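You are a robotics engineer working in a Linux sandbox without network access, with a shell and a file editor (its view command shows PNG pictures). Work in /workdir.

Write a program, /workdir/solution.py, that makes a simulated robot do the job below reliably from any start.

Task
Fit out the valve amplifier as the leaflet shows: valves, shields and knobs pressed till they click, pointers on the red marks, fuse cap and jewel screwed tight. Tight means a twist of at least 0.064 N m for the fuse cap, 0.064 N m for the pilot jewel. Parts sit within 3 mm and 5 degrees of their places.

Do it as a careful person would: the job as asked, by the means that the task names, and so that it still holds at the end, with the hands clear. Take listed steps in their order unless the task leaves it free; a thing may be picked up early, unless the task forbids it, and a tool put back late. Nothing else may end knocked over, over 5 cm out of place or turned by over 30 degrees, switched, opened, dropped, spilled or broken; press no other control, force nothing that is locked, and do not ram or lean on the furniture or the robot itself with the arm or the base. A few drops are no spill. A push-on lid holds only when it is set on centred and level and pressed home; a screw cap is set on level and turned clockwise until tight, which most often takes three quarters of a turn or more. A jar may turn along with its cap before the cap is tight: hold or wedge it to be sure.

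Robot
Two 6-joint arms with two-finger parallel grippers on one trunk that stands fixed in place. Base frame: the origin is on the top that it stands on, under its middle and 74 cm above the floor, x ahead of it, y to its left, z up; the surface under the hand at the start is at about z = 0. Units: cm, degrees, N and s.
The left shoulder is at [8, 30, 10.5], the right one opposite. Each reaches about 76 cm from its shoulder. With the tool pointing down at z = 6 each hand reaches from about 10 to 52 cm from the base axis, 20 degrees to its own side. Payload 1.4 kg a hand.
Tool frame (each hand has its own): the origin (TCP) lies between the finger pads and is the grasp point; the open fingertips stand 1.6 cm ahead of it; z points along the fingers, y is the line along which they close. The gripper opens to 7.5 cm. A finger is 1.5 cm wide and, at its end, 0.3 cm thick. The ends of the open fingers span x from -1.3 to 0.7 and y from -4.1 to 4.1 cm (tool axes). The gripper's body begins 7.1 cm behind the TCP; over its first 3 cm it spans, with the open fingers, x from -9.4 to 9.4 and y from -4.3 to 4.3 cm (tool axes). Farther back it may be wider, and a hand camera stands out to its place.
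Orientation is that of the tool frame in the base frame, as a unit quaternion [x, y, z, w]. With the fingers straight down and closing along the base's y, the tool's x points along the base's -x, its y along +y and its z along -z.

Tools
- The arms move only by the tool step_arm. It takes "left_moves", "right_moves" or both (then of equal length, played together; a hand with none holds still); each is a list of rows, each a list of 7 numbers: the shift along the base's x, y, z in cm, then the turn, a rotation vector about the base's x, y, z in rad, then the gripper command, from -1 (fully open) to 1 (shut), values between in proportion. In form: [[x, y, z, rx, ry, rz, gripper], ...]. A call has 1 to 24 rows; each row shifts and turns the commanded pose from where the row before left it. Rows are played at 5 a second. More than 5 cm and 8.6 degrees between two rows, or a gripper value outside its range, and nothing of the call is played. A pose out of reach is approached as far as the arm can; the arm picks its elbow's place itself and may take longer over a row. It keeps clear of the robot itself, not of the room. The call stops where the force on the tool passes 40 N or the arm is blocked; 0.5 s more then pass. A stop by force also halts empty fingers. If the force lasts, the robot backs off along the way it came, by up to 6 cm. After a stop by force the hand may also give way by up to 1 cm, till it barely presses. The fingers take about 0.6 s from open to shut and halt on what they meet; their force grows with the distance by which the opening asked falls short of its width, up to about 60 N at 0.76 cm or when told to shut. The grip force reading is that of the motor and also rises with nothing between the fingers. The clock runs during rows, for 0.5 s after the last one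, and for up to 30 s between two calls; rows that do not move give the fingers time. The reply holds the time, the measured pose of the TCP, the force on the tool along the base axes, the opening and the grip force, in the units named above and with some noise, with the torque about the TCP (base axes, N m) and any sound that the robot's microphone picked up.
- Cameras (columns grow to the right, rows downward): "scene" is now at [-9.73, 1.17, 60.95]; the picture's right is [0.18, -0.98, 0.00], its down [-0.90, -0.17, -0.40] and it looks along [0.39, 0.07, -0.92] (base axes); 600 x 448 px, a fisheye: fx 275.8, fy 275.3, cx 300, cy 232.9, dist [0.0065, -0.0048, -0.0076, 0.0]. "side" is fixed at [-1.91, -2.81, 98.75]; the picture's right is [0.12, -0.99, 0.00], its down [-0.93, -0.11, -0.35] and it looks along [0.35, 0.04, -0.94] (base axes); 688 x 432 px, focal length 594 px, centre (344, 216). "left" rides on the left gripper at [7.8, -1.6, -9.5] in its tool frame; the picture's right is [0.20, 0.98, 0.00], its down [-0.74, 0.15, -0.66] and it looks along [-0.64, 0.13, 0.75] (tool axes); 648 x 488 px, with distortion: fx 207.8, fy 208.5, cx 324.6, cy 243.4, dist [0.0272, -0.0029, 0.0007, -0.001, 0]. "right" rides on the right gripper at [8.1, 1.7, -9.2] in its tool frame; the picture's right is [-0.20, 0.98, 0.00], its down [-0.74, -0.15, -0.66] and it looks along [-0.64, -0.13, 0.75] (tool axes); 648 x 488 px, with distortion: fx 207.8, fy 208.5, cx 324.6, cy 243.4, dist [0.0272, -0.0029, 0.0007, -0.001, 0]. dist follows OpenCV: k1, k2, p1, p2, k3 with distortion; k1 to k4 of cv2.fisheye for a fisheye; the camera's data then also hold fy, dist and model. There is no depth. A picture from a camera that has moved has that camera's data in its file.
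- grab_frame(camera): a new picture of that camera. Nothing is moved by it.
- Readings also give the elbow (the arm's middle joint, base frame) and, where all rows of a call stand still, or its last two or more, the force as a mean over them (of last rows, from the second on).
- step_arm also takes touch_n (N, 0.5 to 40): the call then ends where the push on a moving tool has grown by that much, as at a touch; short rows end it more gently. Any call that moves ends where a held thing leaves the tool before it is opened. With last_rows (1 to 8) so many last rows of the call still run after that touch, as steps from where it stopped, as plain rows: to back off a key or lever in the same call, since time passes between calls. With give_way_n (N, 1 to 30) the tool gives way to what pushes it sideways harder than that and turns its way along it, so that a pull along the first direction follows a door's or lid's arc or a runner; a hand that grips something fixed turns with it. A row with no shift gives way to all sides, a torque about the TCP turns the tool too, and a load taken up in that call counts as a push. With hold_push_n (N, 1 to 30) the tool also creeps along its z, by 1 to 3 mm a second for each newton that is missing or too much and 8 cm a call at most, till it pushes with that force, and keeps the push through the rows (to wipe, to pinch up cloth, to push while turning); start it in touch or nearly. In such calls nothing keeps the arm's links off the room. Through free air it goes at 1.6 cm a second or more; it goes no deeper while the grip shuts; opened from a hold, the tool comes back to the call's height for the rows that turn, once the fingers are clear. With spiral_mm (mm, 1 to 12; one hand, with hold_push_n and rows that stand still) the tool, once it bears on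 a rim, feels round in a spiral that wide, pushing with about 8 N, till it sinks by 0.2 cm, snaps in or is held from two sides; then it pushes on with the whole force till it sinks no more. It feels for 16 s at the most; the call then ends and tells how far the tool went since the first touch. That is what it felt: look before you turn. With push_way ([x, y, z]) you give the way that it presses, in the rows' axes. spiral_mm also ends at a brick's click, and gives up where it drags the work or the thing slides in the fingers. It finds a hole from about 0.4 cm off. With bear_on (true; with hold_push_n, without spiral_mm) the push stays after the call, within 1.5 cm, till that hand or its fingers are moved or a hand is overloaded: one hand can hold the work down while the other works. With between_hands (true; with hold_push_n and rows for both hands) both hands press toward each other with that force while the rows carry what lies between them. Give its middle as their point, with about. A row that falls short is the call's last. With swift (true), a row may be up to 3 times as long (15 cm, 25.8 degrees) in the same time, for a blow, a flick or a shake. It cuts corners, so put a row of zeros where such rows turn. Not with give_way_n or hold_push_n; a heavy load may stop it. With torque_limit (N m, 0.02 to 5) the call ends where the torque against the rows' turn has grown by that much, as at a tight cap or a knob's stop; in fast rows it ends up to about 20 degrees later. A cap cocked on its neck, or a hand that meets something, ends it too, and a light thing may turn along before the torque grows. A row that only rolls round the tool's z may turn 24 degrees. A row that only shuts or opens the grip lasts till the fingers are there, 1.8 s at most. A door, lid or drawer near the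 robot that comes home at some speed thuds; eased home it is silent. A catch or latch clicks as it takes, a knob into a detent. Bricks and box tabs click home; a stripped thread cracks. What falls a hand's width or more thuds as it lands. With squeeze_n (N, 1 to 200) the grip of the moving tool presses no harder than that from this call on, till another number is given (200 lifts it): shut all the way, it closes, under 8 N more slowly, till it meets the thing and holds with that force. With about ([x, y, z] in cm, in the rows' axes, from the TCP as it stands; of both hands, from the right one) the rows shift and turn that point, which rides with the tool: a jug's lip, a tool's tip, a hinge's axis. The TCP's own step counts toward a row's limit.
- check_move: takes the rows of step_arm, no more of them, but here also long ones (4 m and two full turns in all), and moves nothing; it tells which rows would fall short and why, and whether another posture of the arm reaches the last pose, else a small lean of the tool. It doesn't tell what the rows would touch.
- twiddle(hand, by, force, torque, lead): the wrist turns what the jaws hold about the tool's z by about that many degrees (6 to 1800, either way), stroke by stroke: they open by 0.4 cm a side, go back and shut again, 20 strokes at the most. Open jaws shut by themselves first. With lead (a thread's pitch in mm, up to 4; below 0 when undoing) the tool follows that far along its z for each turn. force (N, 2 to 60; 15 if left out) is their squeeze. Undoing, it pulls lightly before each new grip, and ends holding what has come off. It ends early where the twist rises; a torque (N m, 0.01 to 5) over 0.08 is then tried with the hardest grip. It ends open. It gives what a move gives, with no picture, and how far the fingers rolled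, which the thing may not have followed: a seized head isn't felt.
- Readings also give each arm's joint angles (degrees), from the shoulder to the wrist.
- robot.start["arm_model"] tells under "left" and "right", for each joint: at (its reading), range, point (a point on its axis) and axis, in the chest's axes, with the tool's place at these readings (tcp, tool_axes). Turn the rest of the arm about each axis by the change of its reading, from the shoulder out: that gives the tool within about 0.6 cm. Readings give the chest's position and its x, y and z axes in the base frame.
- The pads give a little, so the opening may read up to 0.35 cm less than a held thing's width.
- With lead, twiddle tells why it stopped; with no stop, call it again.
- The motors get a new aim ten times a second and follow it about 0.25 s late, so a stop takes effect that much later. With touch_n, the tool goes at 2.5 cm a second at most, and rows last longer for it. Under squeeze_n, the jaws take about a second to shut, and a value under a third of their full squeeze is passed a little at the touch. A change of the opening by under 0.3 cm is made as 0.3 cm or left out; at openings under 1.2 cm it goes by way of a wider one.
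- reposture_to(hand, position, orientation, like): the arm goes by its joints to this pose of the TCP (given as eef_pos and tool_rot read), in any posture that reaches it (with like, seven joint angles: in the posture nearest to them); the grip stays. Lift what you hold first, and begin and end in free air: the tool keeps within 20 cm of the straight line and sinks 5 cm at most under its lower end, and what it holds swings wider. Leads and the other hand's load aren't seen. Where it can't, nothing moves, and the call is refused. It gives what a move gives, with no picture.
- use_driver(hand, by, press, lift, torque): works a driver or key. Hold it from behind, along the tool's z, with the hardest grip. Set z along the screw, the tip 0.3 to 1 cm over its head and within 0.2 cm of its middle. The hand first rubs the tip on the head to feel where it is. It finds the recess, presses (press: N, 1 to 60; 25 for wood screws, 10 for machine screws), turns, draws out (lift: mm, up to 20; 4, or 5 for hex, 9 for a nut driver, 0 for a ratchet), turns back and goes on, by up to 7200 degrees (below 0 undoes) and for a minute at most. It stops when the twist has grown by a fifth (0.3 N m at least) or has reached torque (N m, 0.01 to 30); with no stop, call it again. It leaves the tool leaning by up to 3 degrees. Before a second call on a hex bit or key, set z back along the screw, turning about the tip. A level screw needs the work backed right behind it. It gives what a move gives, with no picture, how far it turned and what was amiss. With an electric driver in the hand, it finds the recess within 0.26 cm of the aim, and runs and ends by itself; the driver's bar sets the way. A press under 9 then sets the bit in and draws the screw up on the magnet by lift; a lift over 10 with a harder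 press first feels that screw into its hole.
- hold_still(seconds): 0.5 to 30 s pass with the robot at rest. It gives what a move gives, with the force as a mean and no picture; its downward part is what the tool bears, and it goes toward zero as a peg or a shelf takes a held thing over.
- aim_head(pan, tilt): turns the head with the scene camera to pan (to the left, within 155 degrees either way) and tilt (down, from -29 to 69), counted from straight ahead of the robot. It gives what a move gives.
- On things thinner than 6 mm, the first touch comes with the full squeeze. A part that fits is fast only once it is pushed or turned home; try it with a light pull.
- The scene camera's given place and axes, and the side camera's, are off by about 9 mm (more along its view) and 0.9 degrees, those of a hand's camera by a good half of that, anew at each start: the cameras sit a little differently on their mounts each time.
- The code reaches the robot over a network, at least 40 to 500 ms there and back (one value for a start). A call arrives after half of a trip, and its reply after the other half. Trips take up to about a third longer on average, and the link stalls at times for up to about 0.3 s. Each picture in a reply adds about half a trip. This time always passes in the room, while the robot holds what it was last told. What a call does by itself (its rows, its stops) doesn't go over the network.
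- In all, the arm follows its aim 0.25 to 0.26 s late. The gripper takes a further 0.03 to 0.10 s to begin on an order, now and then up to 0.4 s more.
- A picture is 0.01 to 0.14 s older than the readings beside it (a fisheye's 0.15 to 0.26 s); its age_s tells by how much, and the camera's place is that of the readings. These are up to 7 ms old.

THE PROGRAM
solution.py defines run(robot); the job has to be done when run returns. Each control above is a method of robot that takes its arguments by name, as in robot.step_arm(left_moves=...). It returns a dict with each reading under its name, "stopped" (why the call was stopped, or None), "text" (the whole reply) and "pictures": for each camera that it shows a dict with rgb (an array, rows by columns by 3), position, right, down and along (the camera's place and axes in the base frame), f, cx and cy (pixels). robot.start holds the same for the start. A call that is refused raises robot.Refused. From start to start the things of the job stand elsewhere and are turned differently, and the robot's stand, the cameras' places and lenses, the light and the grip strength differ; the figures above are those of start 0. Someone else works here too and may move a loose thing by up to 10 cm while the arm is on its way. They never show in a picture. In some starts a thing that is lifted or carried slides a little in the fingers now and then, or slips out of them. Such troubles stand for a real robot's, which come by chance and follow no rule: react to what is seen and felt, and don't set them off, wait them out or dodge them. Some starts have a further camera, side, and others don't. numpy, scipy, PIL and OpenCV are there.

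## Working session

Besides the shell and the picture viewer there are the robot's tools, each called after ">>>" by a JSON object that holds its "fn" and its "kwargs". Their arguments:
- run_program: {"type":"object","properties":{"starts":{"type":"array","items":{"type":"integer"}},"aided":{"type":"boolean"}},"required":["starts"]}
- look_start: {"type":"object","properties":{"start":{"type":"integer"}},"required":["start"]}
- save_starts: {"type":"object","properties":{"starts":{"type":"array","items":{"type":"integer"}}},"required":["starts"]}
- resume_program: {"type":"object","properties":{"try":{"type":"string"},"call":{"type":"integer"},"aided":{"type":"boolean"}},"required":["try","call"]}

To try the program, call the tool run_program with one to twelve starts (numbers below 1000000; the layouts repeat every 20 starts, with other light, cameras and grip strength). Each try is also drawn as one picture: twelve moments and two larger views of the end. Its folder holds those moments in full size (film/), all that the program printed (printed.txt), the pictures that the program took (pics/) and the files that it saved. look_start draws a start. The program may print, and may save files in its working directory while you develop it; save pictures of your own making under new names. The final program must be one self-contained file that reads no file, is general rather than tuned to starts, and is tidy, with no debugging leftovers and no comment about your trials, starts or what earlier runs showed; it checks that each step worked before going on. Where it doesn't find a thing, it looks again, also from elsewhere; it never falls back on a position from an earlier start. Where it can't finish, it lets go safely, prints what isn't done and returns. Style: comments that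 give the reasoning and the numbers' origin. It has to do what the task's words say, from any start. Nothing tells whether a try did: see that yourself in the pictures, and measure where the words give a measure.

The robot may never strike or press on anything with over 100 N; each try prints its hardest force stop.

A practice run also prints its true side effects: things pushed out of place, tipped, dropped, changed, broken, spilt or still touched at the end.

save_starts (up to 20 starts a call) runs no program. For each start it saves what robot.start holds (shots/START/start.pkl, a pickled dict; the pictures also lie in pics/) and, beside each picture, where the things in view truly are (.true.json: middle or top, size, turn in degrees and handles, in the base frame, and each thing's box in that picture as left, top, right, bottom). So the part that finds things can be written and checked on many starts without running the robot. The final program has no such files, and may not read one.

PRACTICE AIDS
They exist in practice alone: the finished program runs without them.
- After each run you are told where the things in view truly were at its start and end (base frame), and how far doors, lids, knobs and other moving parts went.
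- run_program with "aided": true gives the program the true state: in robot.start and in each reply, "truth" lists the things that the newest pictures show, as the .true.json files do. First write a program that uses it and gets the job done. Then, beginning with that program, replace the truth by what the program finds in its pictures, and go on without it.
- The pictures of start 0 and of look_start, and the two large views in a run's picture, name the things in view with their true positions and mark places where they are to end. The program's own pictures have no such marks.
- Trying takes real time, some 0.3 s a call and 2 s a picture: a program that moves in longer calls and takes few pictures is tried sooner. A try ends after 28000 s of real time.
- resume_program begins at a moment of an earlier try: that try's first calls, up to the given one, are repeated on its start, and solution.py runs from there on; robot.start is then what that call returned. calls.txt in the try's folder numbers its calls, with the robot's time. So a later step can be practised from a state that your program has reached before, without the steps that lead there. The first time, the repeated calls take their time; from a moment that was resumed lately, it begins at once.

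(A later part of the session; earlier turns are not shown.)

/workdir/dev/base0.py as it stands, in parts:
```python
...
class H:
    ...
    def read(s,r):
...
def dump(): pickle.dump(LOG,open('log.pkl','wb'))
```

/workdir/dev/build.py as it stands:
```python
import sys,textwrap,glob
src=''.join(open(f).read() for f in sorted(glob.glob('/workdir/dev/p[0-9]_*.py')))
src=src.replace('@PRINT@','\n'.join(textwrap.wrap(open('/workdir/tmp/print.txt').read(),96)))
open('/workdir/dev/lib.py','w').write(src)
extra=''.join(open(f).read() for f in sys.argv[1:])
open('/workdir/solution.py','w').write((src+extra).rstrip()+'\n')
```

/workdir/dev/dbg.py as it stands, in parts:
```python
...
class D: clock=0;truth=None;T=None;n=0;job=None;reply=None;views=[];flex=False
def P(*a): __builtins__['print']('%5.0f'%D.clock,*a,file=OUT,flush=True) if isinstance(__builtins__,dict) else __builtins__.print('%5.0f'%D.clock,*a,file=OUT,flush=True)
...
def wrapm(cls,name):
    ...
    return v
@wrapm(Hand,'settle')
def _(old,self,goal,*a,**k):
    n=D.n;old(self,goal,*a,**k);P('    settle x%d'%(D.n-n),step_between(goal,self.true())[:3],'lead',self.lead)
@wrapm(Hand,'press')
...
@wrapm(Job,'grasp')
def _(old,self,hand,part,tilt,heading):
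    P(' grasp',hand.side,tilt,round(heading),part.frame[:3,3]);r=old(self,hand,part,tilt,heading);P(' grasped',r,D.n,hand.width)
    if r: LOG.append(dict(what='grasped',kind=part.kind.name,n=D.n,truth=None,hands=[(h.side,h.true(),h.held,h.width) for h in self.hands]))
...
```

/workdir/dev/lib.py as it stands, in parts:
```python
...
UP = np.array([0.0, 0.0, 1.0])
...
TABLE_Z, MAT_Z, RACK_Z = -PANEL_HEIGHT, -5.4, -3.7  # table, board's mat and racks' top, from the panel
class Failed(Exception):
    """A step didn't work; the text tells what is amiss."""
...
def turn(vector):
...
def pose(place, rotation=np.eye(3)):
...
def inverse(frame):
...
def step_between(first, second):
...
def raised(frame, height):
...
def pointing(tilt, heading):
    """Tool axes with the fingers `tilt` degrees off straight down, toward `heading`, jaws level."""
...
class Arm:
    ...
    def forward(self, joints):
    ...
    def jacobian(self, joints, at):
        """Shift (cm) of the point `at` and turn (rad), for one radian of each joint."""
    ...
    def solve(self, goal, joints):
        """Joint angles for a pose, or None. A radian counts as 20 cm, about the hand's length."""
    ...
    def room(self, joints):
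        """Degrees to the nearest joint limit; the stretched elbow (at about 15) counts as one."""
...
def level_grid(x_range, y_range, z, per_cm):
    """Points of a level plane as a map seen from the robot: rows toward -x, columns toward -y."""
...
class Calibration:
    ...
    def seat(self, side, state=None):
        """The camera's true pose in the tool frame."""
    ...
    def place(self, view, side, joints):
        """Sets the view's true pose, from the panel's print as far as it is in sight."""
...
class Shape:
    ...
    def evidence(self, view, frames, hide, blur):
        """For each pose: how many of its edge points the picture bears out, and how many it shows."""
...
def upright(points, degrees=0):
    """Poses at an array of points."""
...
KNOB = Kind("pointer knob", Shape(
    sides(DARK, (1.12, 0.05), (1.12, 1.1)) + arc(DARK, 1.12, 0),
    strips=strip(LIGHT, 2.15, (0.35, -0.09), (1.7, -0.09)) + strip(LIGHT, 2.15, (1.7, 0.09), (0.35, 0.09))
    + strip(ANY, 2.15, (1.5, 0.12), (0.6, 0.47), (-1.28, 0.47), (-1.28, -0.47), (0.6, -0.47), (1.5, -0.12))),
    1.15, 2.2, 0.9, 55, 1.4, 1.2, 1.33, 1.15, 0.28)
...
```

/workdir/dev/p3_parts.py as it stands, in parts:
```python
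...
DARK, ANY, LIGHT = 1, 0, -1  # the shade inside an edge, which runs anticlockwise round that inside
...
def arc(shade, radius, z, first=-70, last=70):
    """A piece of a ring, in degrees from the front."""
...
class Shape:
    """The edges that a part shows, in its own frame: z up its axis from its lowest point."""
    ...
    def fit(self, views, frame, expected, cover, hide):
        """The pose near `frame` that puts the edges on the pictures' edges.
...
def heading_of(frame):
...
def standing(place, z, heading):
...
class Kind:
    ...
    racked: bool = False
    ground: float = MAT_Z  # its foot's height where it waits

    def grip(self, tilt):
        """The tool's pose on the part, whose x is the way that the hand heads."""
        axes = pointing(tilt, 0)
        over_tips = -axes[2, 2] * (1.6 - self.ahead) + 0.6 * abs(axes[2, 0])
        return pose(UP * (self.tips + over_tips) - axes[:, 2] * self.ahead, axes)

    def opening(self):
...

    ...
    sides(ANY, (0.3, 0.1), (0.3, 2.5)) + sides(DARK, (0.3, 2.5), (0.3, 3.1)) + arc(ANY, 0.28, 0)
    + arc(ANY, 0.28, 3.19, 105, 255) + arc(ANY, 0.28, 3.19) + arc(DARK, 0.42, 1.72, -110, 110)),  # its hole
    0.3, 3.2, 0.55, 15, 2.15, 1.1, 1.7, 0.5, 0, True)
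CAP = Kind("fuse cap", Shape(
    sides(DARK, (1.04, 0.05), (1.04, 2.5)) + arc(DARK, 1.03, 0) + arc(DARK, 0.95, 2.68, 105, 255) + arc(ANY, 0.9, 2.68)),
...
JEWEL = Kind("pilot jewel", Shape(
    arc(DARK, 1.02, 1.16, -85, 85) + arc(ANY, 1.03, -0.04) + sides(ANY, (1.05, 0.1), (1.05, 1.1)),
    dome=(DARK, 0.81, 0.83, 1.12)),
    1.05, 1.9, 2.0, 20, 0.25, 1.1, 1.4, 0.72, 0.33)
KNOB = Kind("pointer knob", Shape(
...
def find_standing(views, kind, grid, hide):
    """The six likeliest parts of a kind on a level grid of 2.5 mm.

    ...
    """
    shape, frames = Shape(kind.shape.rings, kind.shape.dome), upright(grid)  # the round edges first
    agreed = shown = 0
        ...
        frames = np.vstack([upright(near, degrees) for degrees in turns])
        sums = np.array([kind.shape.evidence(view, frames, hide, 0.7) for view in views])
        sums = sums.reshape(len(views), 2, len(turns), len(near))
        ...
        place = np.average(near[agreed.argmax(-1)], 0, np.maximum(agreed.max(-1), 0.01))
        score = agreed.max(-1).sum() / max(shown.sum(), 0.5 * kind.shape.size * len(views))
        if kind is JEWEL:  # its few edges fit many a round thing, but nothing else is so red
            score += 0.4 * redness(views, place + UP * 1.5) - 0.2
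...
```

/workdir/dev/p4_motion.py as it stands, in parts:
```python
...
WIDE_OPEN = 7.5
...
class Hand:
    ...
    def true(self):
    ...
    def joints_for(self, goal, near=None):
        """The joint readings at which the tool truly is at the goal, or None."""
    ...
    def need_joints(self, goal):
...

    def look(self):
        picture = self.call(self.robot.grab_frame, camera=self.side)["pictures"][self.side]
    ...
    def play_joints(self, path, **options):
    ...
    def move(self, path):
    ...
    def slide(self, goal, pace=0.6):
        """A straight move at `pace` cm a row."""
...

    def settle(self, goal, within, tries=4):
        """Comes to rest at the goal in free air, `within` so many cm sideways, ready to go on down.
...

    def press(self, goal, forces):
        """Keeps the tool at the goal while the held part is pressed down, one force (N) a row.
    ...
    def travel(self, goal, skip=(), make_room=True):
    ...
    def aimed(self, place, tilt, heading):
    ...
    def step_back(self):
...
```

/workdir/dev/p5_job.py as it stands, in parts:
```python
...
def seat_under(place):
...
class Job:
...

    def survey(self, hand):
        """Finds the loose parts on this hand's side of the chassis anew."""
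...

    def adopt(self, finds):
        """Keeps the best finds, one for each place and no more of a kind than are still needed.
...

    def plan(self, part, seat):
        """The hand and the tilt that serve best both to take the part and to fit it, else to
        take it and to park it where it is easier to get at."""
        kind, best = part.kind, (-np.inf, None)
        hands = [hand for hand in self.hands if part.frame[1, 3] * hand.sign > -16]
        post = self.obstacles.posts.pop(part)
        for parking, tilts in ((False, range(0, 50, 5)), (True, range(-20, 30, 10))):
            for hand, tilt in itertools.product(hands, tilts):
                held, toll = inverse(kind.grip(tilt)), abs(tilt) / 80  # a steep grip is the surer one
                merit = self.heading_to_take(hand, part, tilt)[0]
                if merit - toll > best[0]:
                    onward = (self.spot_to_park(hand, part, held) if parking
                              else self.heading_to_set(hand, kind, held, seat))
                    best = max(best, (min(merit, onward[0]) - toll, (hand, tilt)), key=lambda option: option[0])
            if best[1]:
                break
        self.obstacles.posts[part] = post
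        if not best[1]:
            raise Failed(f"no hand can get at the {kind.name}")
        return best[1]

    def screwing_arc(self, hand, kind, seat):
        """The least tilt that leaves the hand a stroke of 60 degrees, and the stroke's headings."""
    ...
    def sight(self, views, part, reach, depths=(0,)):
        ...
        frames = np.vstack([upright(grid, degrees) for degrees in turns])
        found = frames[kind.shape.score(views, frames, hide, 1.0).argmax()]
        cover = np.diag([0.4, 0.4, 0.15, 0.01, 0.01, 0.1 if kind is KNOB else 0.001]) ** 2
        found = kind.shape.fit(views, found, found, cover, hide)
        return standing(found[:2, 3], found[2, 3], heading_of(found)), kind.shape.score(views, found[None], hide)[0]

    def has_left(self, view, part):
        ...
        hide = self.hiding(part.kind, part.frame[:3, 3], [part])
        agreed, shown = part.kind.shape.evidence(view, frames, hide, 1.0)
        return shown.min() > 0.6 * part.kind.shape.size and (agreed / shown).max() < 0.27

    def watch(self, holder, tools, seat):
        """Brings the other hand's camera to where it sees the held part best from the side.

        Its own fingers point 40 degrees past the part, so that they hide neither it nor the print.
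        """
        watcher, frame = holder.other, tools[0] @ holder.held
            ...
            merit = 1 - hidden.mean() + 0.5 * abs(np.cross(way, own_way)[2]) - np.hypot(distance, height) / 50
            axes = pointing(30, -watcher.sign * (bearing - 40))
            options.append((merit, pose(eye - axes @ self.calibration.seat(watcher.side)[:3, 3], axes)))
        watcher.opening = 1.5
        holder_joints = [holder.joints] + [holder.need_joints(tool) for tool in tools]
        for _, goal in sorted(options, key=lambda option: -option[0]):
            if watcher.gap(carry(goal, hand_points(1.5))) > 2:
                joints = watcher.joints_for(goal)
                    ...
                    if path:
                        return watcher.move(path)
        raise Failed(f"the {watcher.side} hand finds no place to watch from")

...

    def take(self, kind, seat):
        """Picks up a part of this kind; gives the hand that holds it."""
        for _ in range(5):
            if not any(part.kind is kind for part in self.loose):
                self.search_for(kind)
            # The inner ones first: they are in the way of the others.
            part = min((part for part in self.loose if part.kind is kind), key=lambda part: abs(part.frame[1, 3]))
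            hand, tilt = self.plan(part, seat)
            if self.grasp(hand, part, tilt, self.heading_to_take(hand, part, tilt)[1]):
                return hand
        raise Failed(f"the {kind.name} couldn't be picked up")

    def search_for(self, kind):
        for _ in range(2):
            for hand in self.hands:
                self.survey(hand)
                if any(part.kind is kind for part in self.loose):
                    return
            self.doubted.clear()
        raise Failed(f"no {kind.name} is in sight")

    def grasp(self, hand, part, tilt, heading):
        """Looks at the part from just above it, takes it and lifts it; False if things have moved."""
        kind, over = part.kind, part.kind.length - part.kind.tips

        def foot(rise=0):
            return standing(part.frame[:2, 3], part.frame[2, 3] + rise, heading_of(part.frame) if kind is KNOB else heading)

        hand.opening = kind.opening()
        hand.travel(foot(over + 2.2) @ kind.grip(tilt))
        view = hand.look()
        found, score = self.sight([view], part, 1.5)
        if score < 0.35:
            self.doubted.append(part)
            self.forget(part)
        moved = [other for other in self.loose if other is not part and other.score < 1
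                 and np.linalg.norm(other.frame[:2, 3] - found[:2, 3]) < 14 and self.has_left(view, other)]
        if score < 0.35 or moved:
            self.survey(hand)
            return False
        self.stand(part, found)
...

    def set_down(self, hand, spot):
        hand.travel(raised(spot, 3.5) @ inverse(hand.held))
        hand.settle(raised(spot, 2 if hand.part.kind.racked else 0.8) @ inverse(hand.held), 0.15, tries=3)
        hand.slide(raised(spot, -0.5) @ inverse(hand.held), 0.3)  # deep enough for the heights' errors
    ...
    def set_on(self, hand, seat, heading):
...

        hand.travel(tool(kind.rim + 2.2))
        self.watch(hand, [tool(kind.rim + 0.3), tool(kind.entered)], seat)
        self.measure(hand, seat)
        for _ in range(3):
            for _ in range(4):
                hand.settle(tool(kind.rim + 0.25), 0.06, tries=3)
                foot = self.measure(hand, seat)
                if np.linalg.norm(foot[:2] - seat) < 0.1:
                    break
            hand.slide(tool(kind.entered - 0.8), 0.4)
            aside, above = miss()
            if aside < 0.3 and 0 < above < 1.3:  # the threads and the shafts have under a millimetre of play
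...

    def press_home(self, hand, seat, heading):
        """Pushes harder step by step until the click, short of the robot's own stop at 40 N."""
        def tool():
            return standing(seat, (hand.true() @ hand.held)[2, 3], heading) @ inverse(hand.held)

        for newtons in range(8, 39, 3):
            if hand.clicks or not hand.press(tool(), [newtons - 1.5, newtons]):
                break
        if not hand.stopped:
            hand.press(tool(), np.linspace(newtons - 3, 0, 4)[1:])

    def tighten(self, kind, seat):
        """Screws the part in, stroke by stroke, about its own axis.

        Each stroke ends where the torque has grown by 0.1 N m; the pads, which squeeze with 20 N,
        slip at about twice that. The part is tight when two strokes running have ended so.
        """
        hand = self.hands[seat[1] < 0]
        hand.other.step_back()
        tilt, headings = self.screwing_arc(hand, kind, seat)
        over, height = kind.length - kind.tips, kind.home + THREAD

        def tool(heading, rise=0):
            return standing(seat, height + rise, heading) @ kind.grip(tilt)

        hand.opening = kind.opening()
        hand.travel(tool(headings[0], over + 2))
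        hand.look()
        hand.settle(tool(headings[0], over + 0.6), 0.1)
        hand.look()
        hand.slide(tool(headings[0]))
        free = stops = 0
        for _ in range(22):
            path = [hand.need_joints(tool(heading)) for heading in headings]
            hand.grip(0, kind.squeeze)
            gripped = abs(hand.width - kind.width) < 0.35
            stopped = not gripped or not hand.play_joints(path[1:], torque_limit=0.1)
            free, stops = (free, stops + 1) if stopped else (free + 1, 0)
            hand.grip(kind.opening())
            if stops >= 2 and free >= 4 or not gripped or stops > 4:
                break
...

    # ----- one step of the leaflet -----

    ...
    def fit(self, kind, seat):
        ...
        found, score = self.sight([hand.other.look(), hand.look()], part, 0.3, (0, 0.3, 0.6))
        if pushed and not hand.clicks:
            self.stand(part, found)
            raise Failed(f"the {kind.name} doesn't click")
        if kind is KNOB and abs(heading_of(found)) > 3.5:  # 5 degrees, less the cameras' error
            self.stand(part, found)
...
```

```bash
cd /workdir && grep -n "^FUSE = " -A4 runs/013_start3/solution.py; cat > tmp/q20.py <<'EOF'
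from rl import *
import lib
rows=[]
for d in sorted(glob.glob('/workdir/runs/%s_start*'%sys.argv[1])):
    R=Run(d)
    for e in R.events('sight'):
        n=e['views'][0]
        if n not in R.file: continue
        v=R.view(n);truth=R.v[n]['truth']
        for p in v.posts:
            if abs(p[1])<16 or p[2]>5: continue
            k=min(KINDS.values(),key=lambda k:abs((1.9 if k is KNOB else k.radius)-p[2])+abs(k.ground+k.length-p[3]))
            dist=np.linalg.norm(p[:2]-e['found'][:2,3])
            if dist<1.5 or dist>20: continue
            ts=[t for t in truth if t[0]==k.name]
            t=min(ts,key=lambda t:np.linalg.norm(t[1][:2]-p[:2])) if ts else None
            off=np.linalg.norm(t[1][:2]-p[:2]) if t else -1
            x,y=p[:2]
            fr=upright(level_grid((x-.7,x+.7),(y-.7,y+.7),k.ground,7),t[2] if t and k is KNOB else 0)
            a,s=k.shape.evidence(v,fr,hider(RACK_Z if k.racked else -9,p),1.0)
            rows.append((d[-7:],n,k.name,dist,off,s.min()/k.shape.size,(a/np.maximum(s,1)).max(),e['kind']))
pickle.dump(rows,open('/workdir/tmp/hl.pkl','wb'))
for k in KINDS:
    r=np.array([x[5:7] for x in rows if x[2]==k and 0<=x[4]<.8])
    if len(r): print(k,len(r),[(lo,int((r[:,0]>lo).sum()),np.sort(r[r[:,0]>lo,1])[:3]) for lo in(.6,.45,.3)])
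for x in rows:
    if x[4]>.8: print(x[0],x[1],x[2],'dist %.1f off %.1f shown %.2f score %.2f'%x[3:7],x[7])
EOF
cd tmp && time python3 q20.py 013
```

```text
696:FUSE = Kind("fuse", Shape(
697-    sides(ANY, (0.3, 0.1), (0.3, 1.7)) + sides(ANY, (0.3, 1.8), (0.3, 2.5)) + sides(DARK, (0.3, 2.5), (0.3, 3.1))
698-    + arc(ANY, 0.28, 0) + arc(DARK, 0.28, 3.19, 105, 255) + arc(ANY, 0.28, 3.19)),
699-    0.3, 3.2, 0.55, 15, 2.15, 1.1, 1.7, 0.5, 0, True)
700-CAP = Kind("fuse cap", Shape(
power valve 88 [(0.6, 54, array([0.55, 0.56, 0.57])), (0.45, 88, array([0.51, 0.52, 0.52])), (0.3, 88, array([0.51, 0.52, 0.52]))]
preamp valve 76 [(0.6, 69, array([0.41, 0.44, 0.45])), (0.45, 72, array([0.34, 0.38, 0.41])), (0.3, 72, array([0.34, 0.38, 0.41]))]
valve shield 286 [(0.6, 101, array([0.37, 0.39, 0.42])), (0.45, 157, array([0.32, 0.37, 0.37])), (0.3, 205, array([0.32, 0.37, 0.37]))]
fuse 82 [(0.6, 52, array([0.37, 0.48, 0.48])), (0.45, 57, array([0.37, 0.42, 0.42])), (0.3, 59, array([0.37, 0.42, 0.42]))]
fuse cap 111 [(0.6, 35, array([0.42, 0.52, 0.54])), (0.45, 45, array([0.41, 0.42, 0.42])), (0.3, 48, array([0.41, 0.42, 0.42]))]
pilot jewel 135 [(0.6, 28, array([0.29, 0.33, 0.5 ])), (0.45, 30, array([0.29, 0.33, 0.5 ])), (0.3, 42, array([0.29, 0.33, 0.5 ]))]
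pointer knob 529 [(0.6, 60, array([0.13, 0.27, 0.31])), (0.45, 90, array([0.13, 0.27, 0.31])), (0.3, 127, array([0.13, 0.27, 0.31]))]
start12 620 pointer knob dist 1.9 off 6.2 shown 1.00 score -0.04 pointer knob
start17 275 valve shield dist 7.6 off 3.3 shown 0.60 score 0.15 preamp valve
_start2 198 valve shield dist 7.5 off 3.5 shown 0.36 score 0.12 preamp valve
_start2 201 valve shield dist 7.5 off 3.5 shown 0.36 score 0.09 preamp valve
_start2 232 valve shield dist 9.4 off 3.5 shown 0.10 score 0.18 preamp valve
_start2 235 valve shield dist 9.3 off 3.5 shown 0.14 score 0.12 preamp valve
_start2 265 valve shield dist 6.2 off 3.5 shown 1.00 score 0.06 valve shield
_start3 584 pointer knob dist 1.9 off 6.2 shown 1.00 score 0.01 pointer knob
_start8 158 valve shield dist 8.6 off 3.7 shown 0.25 score 0.19 preamp valve
_start8 161 valve shield dist 8.7 off 3.7 shown 0.48 score 0.12 preamp valve
_start8 200 valve shield dist 7.7 off 3.7 shown 0.18 score 0.27 preamp valve
_start8 204 valve shield dist 7.7 off 3.7 shown 0.34 score 0.18 preamp valve
_start8 236 valve shield dist 9.4 off 3.7 shown 0.04 score 0.27 preamp valve
_start8 240 valve shield dist 9.8 off 3.7 shown 0.07 score 0.33 preamp valve
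_start8 271 valve shield dist 6.1 off 3.7 shown 1.00 score 0.14 valve shield
real	0m31.711s
user	0m28.827s
sys	0m1.889s
```

```bash
cd /workdir && cp -r dev dev_013 && python3 - <<'EOF'
import re
def sub(f,a,b):
    s=open(f).read();assert s.count(a)==1,(f,a,s.count(a));open(f,'w').write(s.replace(a,b))
P3,P4,P5='dev/p3_parts.py','dev/p4_motion.py','dev/p5_job.py'
# fuse: the hole's ring only while it stands
sub(P3,'''    + arc(ANY, 0.28, 3.19, 105, 255) + arc(ANY, 0.28, 3.19) + arc(DARK, 0.42, 1.72, -110, 110)),  # its hole
    0.3, 3.2, 0.55, 15, 2.15, 1.1, 1.7, 0.5, 0, True)
''','''    + arc(ANY, 0.28, 3.19, 105, 255) + arc(ANY, 0.28, 3.19)),
    0.3, 3.2, 0.55, 15, 2.15, 1.1, 1.7, 0.5, 0, True, hole=arc(DARK, 0.42, 1.72, -110, 110))
''')
sub(P3,'''    ground: float = MAT_Z  # its foot's height where it waits
''','''    ground: float = MAT_Z  # its foot's height where it waits
    hole: tuple = ()       # the edge of the hole that it stands in, where its own edges are too few

    def __post_init__(self):
        self.at_rest = Shape([*self.shape.rings, *self.hole], self.shape.dome, self.shape.strips)
''')
sub(P3,'1.05, 1.9, 2.0, 20, 0.25, 1.1, 1.4, 0.72, 0.33)','1.05, 1.9, 2.0, 20, 0.35, 1.1, 1.4, 0.72, 0.33)')
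sub(P3,'''    shape, frames = Shape(kind.shape.rings, kind.shape.dome), upright(grid)  # the round edges first''',
'''    shape, frames = Shape(kind.at_rest.rings, kind.at_rest.dome), upright(grid)  # the round edges first''')
sub(P3,'sums = np.array([kind.shape.evidence(view, frames, hide, 0.7) for view in views])','sums = np.array([kind.at_rest.evidence(view, frames, hide, 0.7) for view in views])')
sub(P3,'0.5 * kind.shape.size * len(views))\n        if kind is JEWEL','0.5 * kind.at_rest.size * len(views))\n        if kind is JEWEL')
# motion
s=open(P4).read();a=s.index('    def settle(');b=s.index('    def press(')
s=s[:a]+'''    def arrive(self, path, within, tries):
        """Goes along a path of joint angles in free air till it ends `within` so many cm of its end.

        Friction holds each joint about half a degree (3 mm at the tool) behind its command, and
        it sticks on small corrections. So the whole way is gone again, led by what was missing.
        """
        tip = self.arm.forward(path[-1]) @ (np.eye(4) if self.held is None else self.held)
        for tries_left in reversed(range(tries)):
            self.move(path)
            lag = path[-1] - self.joints
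            miss = self.arm.jacobian(path[-1], tip[:3, 3])[:3] @ np.radians(lag)
            if np.linalg.norm(miss * [1, 1, 0.5]) < within or not tries_left:
                return
            self.lead = np.clip(self.lead + 0.8 * lag, -2.5, 2.5)

    def settle(self, goal, within, tries=3):
        """Comes to rest at the goal, ready to go on down: each joint backs off by more than twice
        its friction and comes in the way that it will go on."""
        wanted = self.need_joints(goal)
        slope = self.arm.jacobian(wanted, self.arm.forward(wanted)[:3, 3])
        way = np.degrees(np.linalg.solve(slope, np.r_[-1.2 * UP, 0, 0, 0]))
        back = np.where(way < 0, -1, 1) * np.maximum(np.abs(way), 1.8)
        self.arrive(wanted - np.outer([1, 1, 0.7, 0.4, 0.15, 0, 0], back), within, tries)

'''+s[b:]
open(P4,'w').write(s)
sub(P4,'''    def look(self):''','''    def leaned(self, goal):
        """The goal, tilted about the jaws' line as far as the wrist needs that high up."""
        goals = [goal @ pose(np.zeros(3), turn([0, -lean, 0])) for lean in np.radians(range(0, 33, 4))]
        return next((goal for goal in goals if self.arm.room(self.joints_for(goal)) > 1.5), goal)

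    def look(self):''')
# job
sub(P5,'''        found = frames[kind.shape.score(views, frames, hide, 1.0).argmax()]''','''        found = frames[kind.at_rest.score(views, frames, hide, 1.0).argmax()]''')
sub(P5,'''        found = kind.shape.fit(views, found, found, cover, hide)
        return standing(found[:2, 3], found[2, 3], heading_of(found)), kind.shape.score(views, found[None], hide)[0]''',
'''        found = kind.at_rest.fit(views, found, found, cover, hide)
        return standing(found[:2, 3], found[2, 3], heading_of(found)), kind.at_rest.score(views, found[None], hide)[0]''')
sub(P5,'''        agreed, shown = part.kind.shape.evidence(view, frames, hide, 1.0)
        return shown.min() > 0.6 * part.kind.shape.size and (agreed / shown).max() < 0.27''',
'''        agreed, shown = part.kind.at_rest.evidence(view, frames, hide, 1.0)
        return shown.min() > 0.3 * part.kind.at_rest.size and (agreed / shown).max() < 0.23''')
sub(P5,'''    def watch(self, holder, tools, seat):
        """Brings the other hand's camera to where it sees the held part best from the side.

        Its own fingers point 40 degrees past the part, so that they hide neither it nor the print.
        """''','''    def watch(self, holder, tools, seat, tried):
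        """Brings the other hand's camera to where it sees the held part best from the side, away
        from the places `tried`, and gives that place.

        Its own fingers point 40 degrees past the part, so that they hide neither it nor the print.
        """''')
sub(P5,'''            axes = pointing(30, -watcher.sign * (bearing - 40))
            options.append((merit, pose(''','''            merit -= sum(np.exp(-np.linalg.norm(eye - other) / 6) for other in tried)
            axes = pointing(30, -watcher.sign * (bearing - 40))
            options.append((merit, eye, pose(''')
sub(P5,'for _, goal in sorted(options, key=lambda option: -option[0]):\n            if watcher','for _, eye, goal in sorted(options, key=lambda option: -option[0]):\n            if watcher')
sub(P5,'''                        return watcher.move(path)''','''                        watcher.move(path)
                        return eye''')
s=open(P5).read()
def rep(a,b,new):
    global s
    i=s.index(a);j=s.index(b,i);s=s[:i]+new+s[j:]
rep('    def survey(','    def adopt(','''    def survey(self, hand, missing=None):
        """Finds the loose parts on this hand's side of the chassis anew. For a missing kind it
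        looks from other places too, and as far off the mat as a part can have been moved."""
        for part in [part for part in self.loose if part.frame[1, 3] * hand.sign > 16]:
            self.forget(part)
        self.obstacles.posts[hand.side] = (0, 30 * hand.sign, 13, 4.6)  # for whatever stands there
        stands = [([-2, 19, 8], 28, 25), ([-3, 27, 8], 15, 0), ([0, 34, 8], 22, -25)]
        if missing:
            stands += [([5, 25, 9], 20, 20), ([-5, 36, 9], 10, 30)]
        hand.opening, views = WIDE_OPEN, []
        for stand in stands:
            hand.travel(hand.aimed(*stand))
            views.append(hand.look())
        del self.obstacles.posts[hand.side]
        areas = [(kind, (-11, 14), 39, kind.ground) for kind in {kind for kind, _ in self.steps} - {missing}]
        if missing:
            areas += [(missing, (-17, 20), 45, z) for z in (missing.ground, TABLE_Z)]
        finds = []
        for kind, ahead, aside, z in areas:
            grid = level_grid(ahead, sorted([17 * hand.sign, aside * hand.sign]), z, 4)
            finds += find_standing(views, kind, grid, self.hiding(kind, grid[0, 0], list(self.obstacles.posts)))
        self.adopt(finds)

''')
rep('    def plan(','    def screwing_arc(','''    def plan(self, part, seat):
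        """The hand and the tilt that serve best both to take the part and to fit it, else to
        take it and to park it where it is easier to get at, else None."""
        kind, best = part.kind, (-np.inf, None)
        hands = [hand for hand in self.hands if part.frame[1, 3] * hand.sign > -16]
        post = self.obstacles.posts.pop(part)
        for parking, tilts in ((False, range(0, 50, 5)), (True, range(-20, 30, 10))):
            for hand, tilt in itertools.product(hands, tilts):
                held, toll = inverse(kind.grip(tilt)), abs(tilt) / 80  # a steep grip is the surer one
                merit = self.heading_to_take(hand, part, tilt)[0]
                if merit - toll > best[0]:
                    onward = (self.spot_to_park(hand, part, held) if parking
                              else self.heading_to_set(hand, kind, held, seat))
                    best = max(best, (min(merit, onward[0]) - toll, (hand, tilt)), key=lambda option: option[0])
            if best[1]:
                break
        self.obstacles.posts[part] = post
        return best[1]

''')
rep('    def take(','    def set_down(','''    def take(self, kind, seat):
        """Picks up a part of this kind; gives the hand that holds it."""
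        for attempt in range(5):
            # The inner ones first: they are in the way of the others.
            for part in sorted(self.search_for(kind), key=lambda part: abs(part.frame[1, 3])):
                if plan := self.plan(part, seat):
                    hand, tilt = plan
                    if self.grasp(hand, part, tilt, self.heading_to_take(hand, part, tilt)[1], attempt == 0):
                        return hand
                    break
            else:
                self.survey(self.hands[part.frame[1, 3] < 0])  # what bars the way may not be there
        raise Failed(f"the {kind.name} couldn't be picked up")

    def search_for(self, kind):
        """The loose parts of a kind; while none is known, the hands look for them by turns."""
        for hand in self.hands * 2 + [None]:
            if parts := [part for part in self.loose if part.kind is kind]:
                return parts
            if hand:
                self.survey(hand, kind)
        self.doubted.clear()
        raise Failed(f"no {kind.name} is in sight")

    def grasp(self, hand, part, tilt, heading, wary):
        """Looks at the part from just above it, takes it and lifts it; False if it wasn't taken.

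        Someone may have moved it, or (which a `wary` hand checks) a neighbour into the hand's way.
        """
        kind, over = part.kind, part.kind.length - part.kind.tips

        def foot(rise=0):
            return standing(part.frame[:2, 3], part.frame[2, 3] + rise, heading_of(part.frame) if kind is KNOB else heading)

        def tool(rise=0):
            return hand.leaned(foot(rise) @ kind.grip(tilt))

        def as_known(reach):
            view = hand.look()
            found, score = self.sight([view], part, reach)
            if score < 0.32:
                self.doubted.append(part)
                self.forget(part)
                return False
            self.stand(part, found)
            return not (wary and any(self.has_left(view, other) for other in self.loose if other is not part
                                     and np.linalg.norm(other.frame[:2, 3] - found[:2, 3]) < 16))

        hand.opening = kind.opening()
        hand.travel(tool(over + 2.2))
        if known := as_known(1.5):
            hand.settle(tool(over + 0.6), 0.12)
            known = as_known(0.4)
        if known:
            hand.slide(tool())
            hand.grip(0, kind.squeeze)
        if not known or abs(hand.width - kind.width) > 0.35:
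            hand.grip(kind.opening())
            hand.slide(tool(over + 2.2))
            self.survey(hand)
            return False
        hand.part, hand.held = part, inverse(hand.true()) @ foot()
        hand.held[1, 3] = 0  # the jaws have centred it
        hand.grasped = hand.held
        hand.belief = -0.3 * (SLIPS[:, :2] ** 2).sum(1) - 10 * SLIPS[:, 2] ** 2  # good to about 2 mm and 2 degrees
        self.forget(part)
        if not kind.racked and part.frame[2, 3] < RACK_Z:
            self.spots.append(part.frame[:3, 3])
        hand.slide(tool(kind.rim + 1.5 if seat_under(part.frame[:3, 3]) else 3))
        return True

    def let_go(self, hand, frame):
        """Opens the jaws and lifts them off the part, which then counts as standing at `frame`."""
        part, tool = hand.part, hand.true()
        self.stand(part, frame)
        hand.part = hand.held = None
        hand.grip(part.kind.opening())
        hand.slide(hand.leaned(raised(tool, part.kind.length - part.kind.tips + 1.4)))

''')
s=s.replace(', 0.15, tries=3)',', 0.15)')
rep('''        hand.travel(tool(kind.rim + 2.2))
        self.watch''','''            hand.slide(tool(kind.entered - 0.8), 0.4)''','''        hand.travel(tool(kind.rim + 2.2))
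        eyes = []
        for _ in range(3):
            eyes.append(self.watch(hand, [tool(kind.rim + 1.2), tool(kind.entered)], seat, eyes))
            hand.settle(tool(kind.rim + 1.2), 0.15, tries=2)
            self.measure(hand, seat)
            for _ in range(4):
                hand.settle(tool(kind.rim + 0.3), 0.06)
                if np.linalg.norm(self.measure(hand, seat)[:2] - seat) < 0.1:
                    break
''')
rep('    def press_home(','    # ----- one step','''    def press_home(self, hand, seat, heading):
        """Pushes harder step by step until the click; push fits take up to 45 N."""
        kind = hand.part.kind

        def tool(z=None):
            z = (hand.true() @ hand.held)[2, 3] if z is None else z
            return standing(seat, z, heading) @ inverse(hand.held)

        for newtons in range(8, 48, 3):
            if hand.clicks or not hand.press(tool(), [newtons - 1.5, newtons]):
                break
        if not hand.stopped:
            hand.press(tool(), np.linspace(newtons - 3, 0, 4)[1:])
        if not hand.clicks:
            hand.slide(tool(kind.rim + 1.2))
            raise Failed(f"the {kind.name} doesn't click")

    def tighten(self, kind, seat):
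        """Screws the part in about its own axis, in strokes of 60 degrees.

        A stroke ends where the torque has grown by 0.1 N m; the pads, squeezing with 20 N, slip at
        about twice that. Two such strokes running show that the part is tight. Fingertips that
        catch the base end a stroke as well, so short of the thread's two turns it takes four, each
        with a higher grip.
        """
        hand = self.hands[seat[1] < 0]
        hand.other.step_back()
        tilt, headings = self.screwing_arc(hand, kind, seat)
        over, height = kind.length - kind.tips, kind.home + THREAD

        def tool(heading, rise):
            return standing(seat, height + rise, heading) @ kind.grip(tilt)

        hand.opening = kind.opening()
        hand.travel(tool(headings[-1], over + 2))
        hand.look()
        hand.settle(tool(headings[-1], over + 0.6), 0.1)
        hand.look()
        hand.slide(tool(headings[-1], 0.4))  # the hand sinks about that much once its joints turn back
        strokes = stops = 0
        tight = False
        for _ in range(24):
            early = strokes < 10
            stroke = [hand.need_joints(tool(heading, 0.1 * stops * early)) for heading in headings]
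            hand.arrive(stroke[::-1] + stroke[:1], 0.12, 3)
            hand.grip(0, kind.squeeze + 3 * max(strokes - 14, 0))  # if it turns on and on, the pads slip
            gripped = abs(hand.width - kind.width) < 0.35
            free = gripped and hand.play_joints(stroke[1:], torque_limit=0.1)
            hand.grip(kind.opening())
            strokes, stops = (strokes + 1, 0) if free else (strokes, stops + 1)
            tight = gripped and stops >= (4 if early else 2)
            if tight or not gripped:
                break
        hand.slide(hand.leaned(raised(hand.true(), over + 1.5)))
        if not tight:
            raise Failed(f"the {kind.name} doesn't screw tight")

''')
i=s.index('        if pushed and not hand.clicks:');j=s.index('        if kind is KNOB and abs(heading_of')
s=s[:i]+s[j:]
open(P5,'w').write(s)
sub('dev/dbg.py','''def _(old,self,hand,part,tilt,heading):
    P(' grasp',hand.side,tilt,round(heading),part.frame[:3,3]);r=old(self,hand,part,tilt,heading);''','''def _(old,self,hand,part,tilt,heading,wary):
    P(' grasp',hand.side,tilt,round(heading),part.frame[:3,3]);r=old(self,hand,part,tilt,heading,wary);''')
sub('dev/dbg.py','''@wrapm(Hand,'settle')
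def _(old,self,goal,*a,**k):
    n=D.n;old(self,goal,*a,**k);P('    settle x%d'%(D.n-n),step_between(goal,self.true())[:3],'lead',self.lead)''','''@wrapm(Hand,'arrive')
def _(old,self,path,*a,**k):
    n=D.n;old(self,path,*a,**k);P('    settle x%d'%(D.n-n),step_between(self.arm.forward(path[-1]),self.read)[:3],'lead',self.lead)''')
EOF
python3 dev/build.py dev/dbg.py && python3 -c "import solution" && sed -n '/def fit(self, kind/,/def recover/p' dev/p5_job.py; rm -f out.txt
```

```text
    def fit(self, kind, seat):
        """One go at a step. A part that isn't right stays a loose one, to be taken off again."""
        hand, heading = self.fetch(kind, seat)
        part, pushed = hand.part, kind not in (FUSE, *SCREWED)
        hand.clicks = 0
        self.set_on(hand, seat, heading)
        if pushed:
            self.press_home(hand, seat, heading)
        self.let_go(hand, standing(seat, kind.home + THREAD * (kind in SCREWED), 0))
        found, score = self.sight([hand.other.look(), hand.look()], part, 0.3, (0, 0.3, 0.6))
        if kind is KNOB and abs(heading_of(found)) > 3.5:  # 5 degrees, less the cameras' error
            self.stand(part, found)
            raise Failed("the pointer isn't on its red mark")
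        if not pushed and score < 0.15:
            self.forget(part)
            raise Failed(f"the {kind.name} hasn't stayed in its seat")
        self.obstacles.posts[seat] = self.forget(part)

    def recover(self):
```

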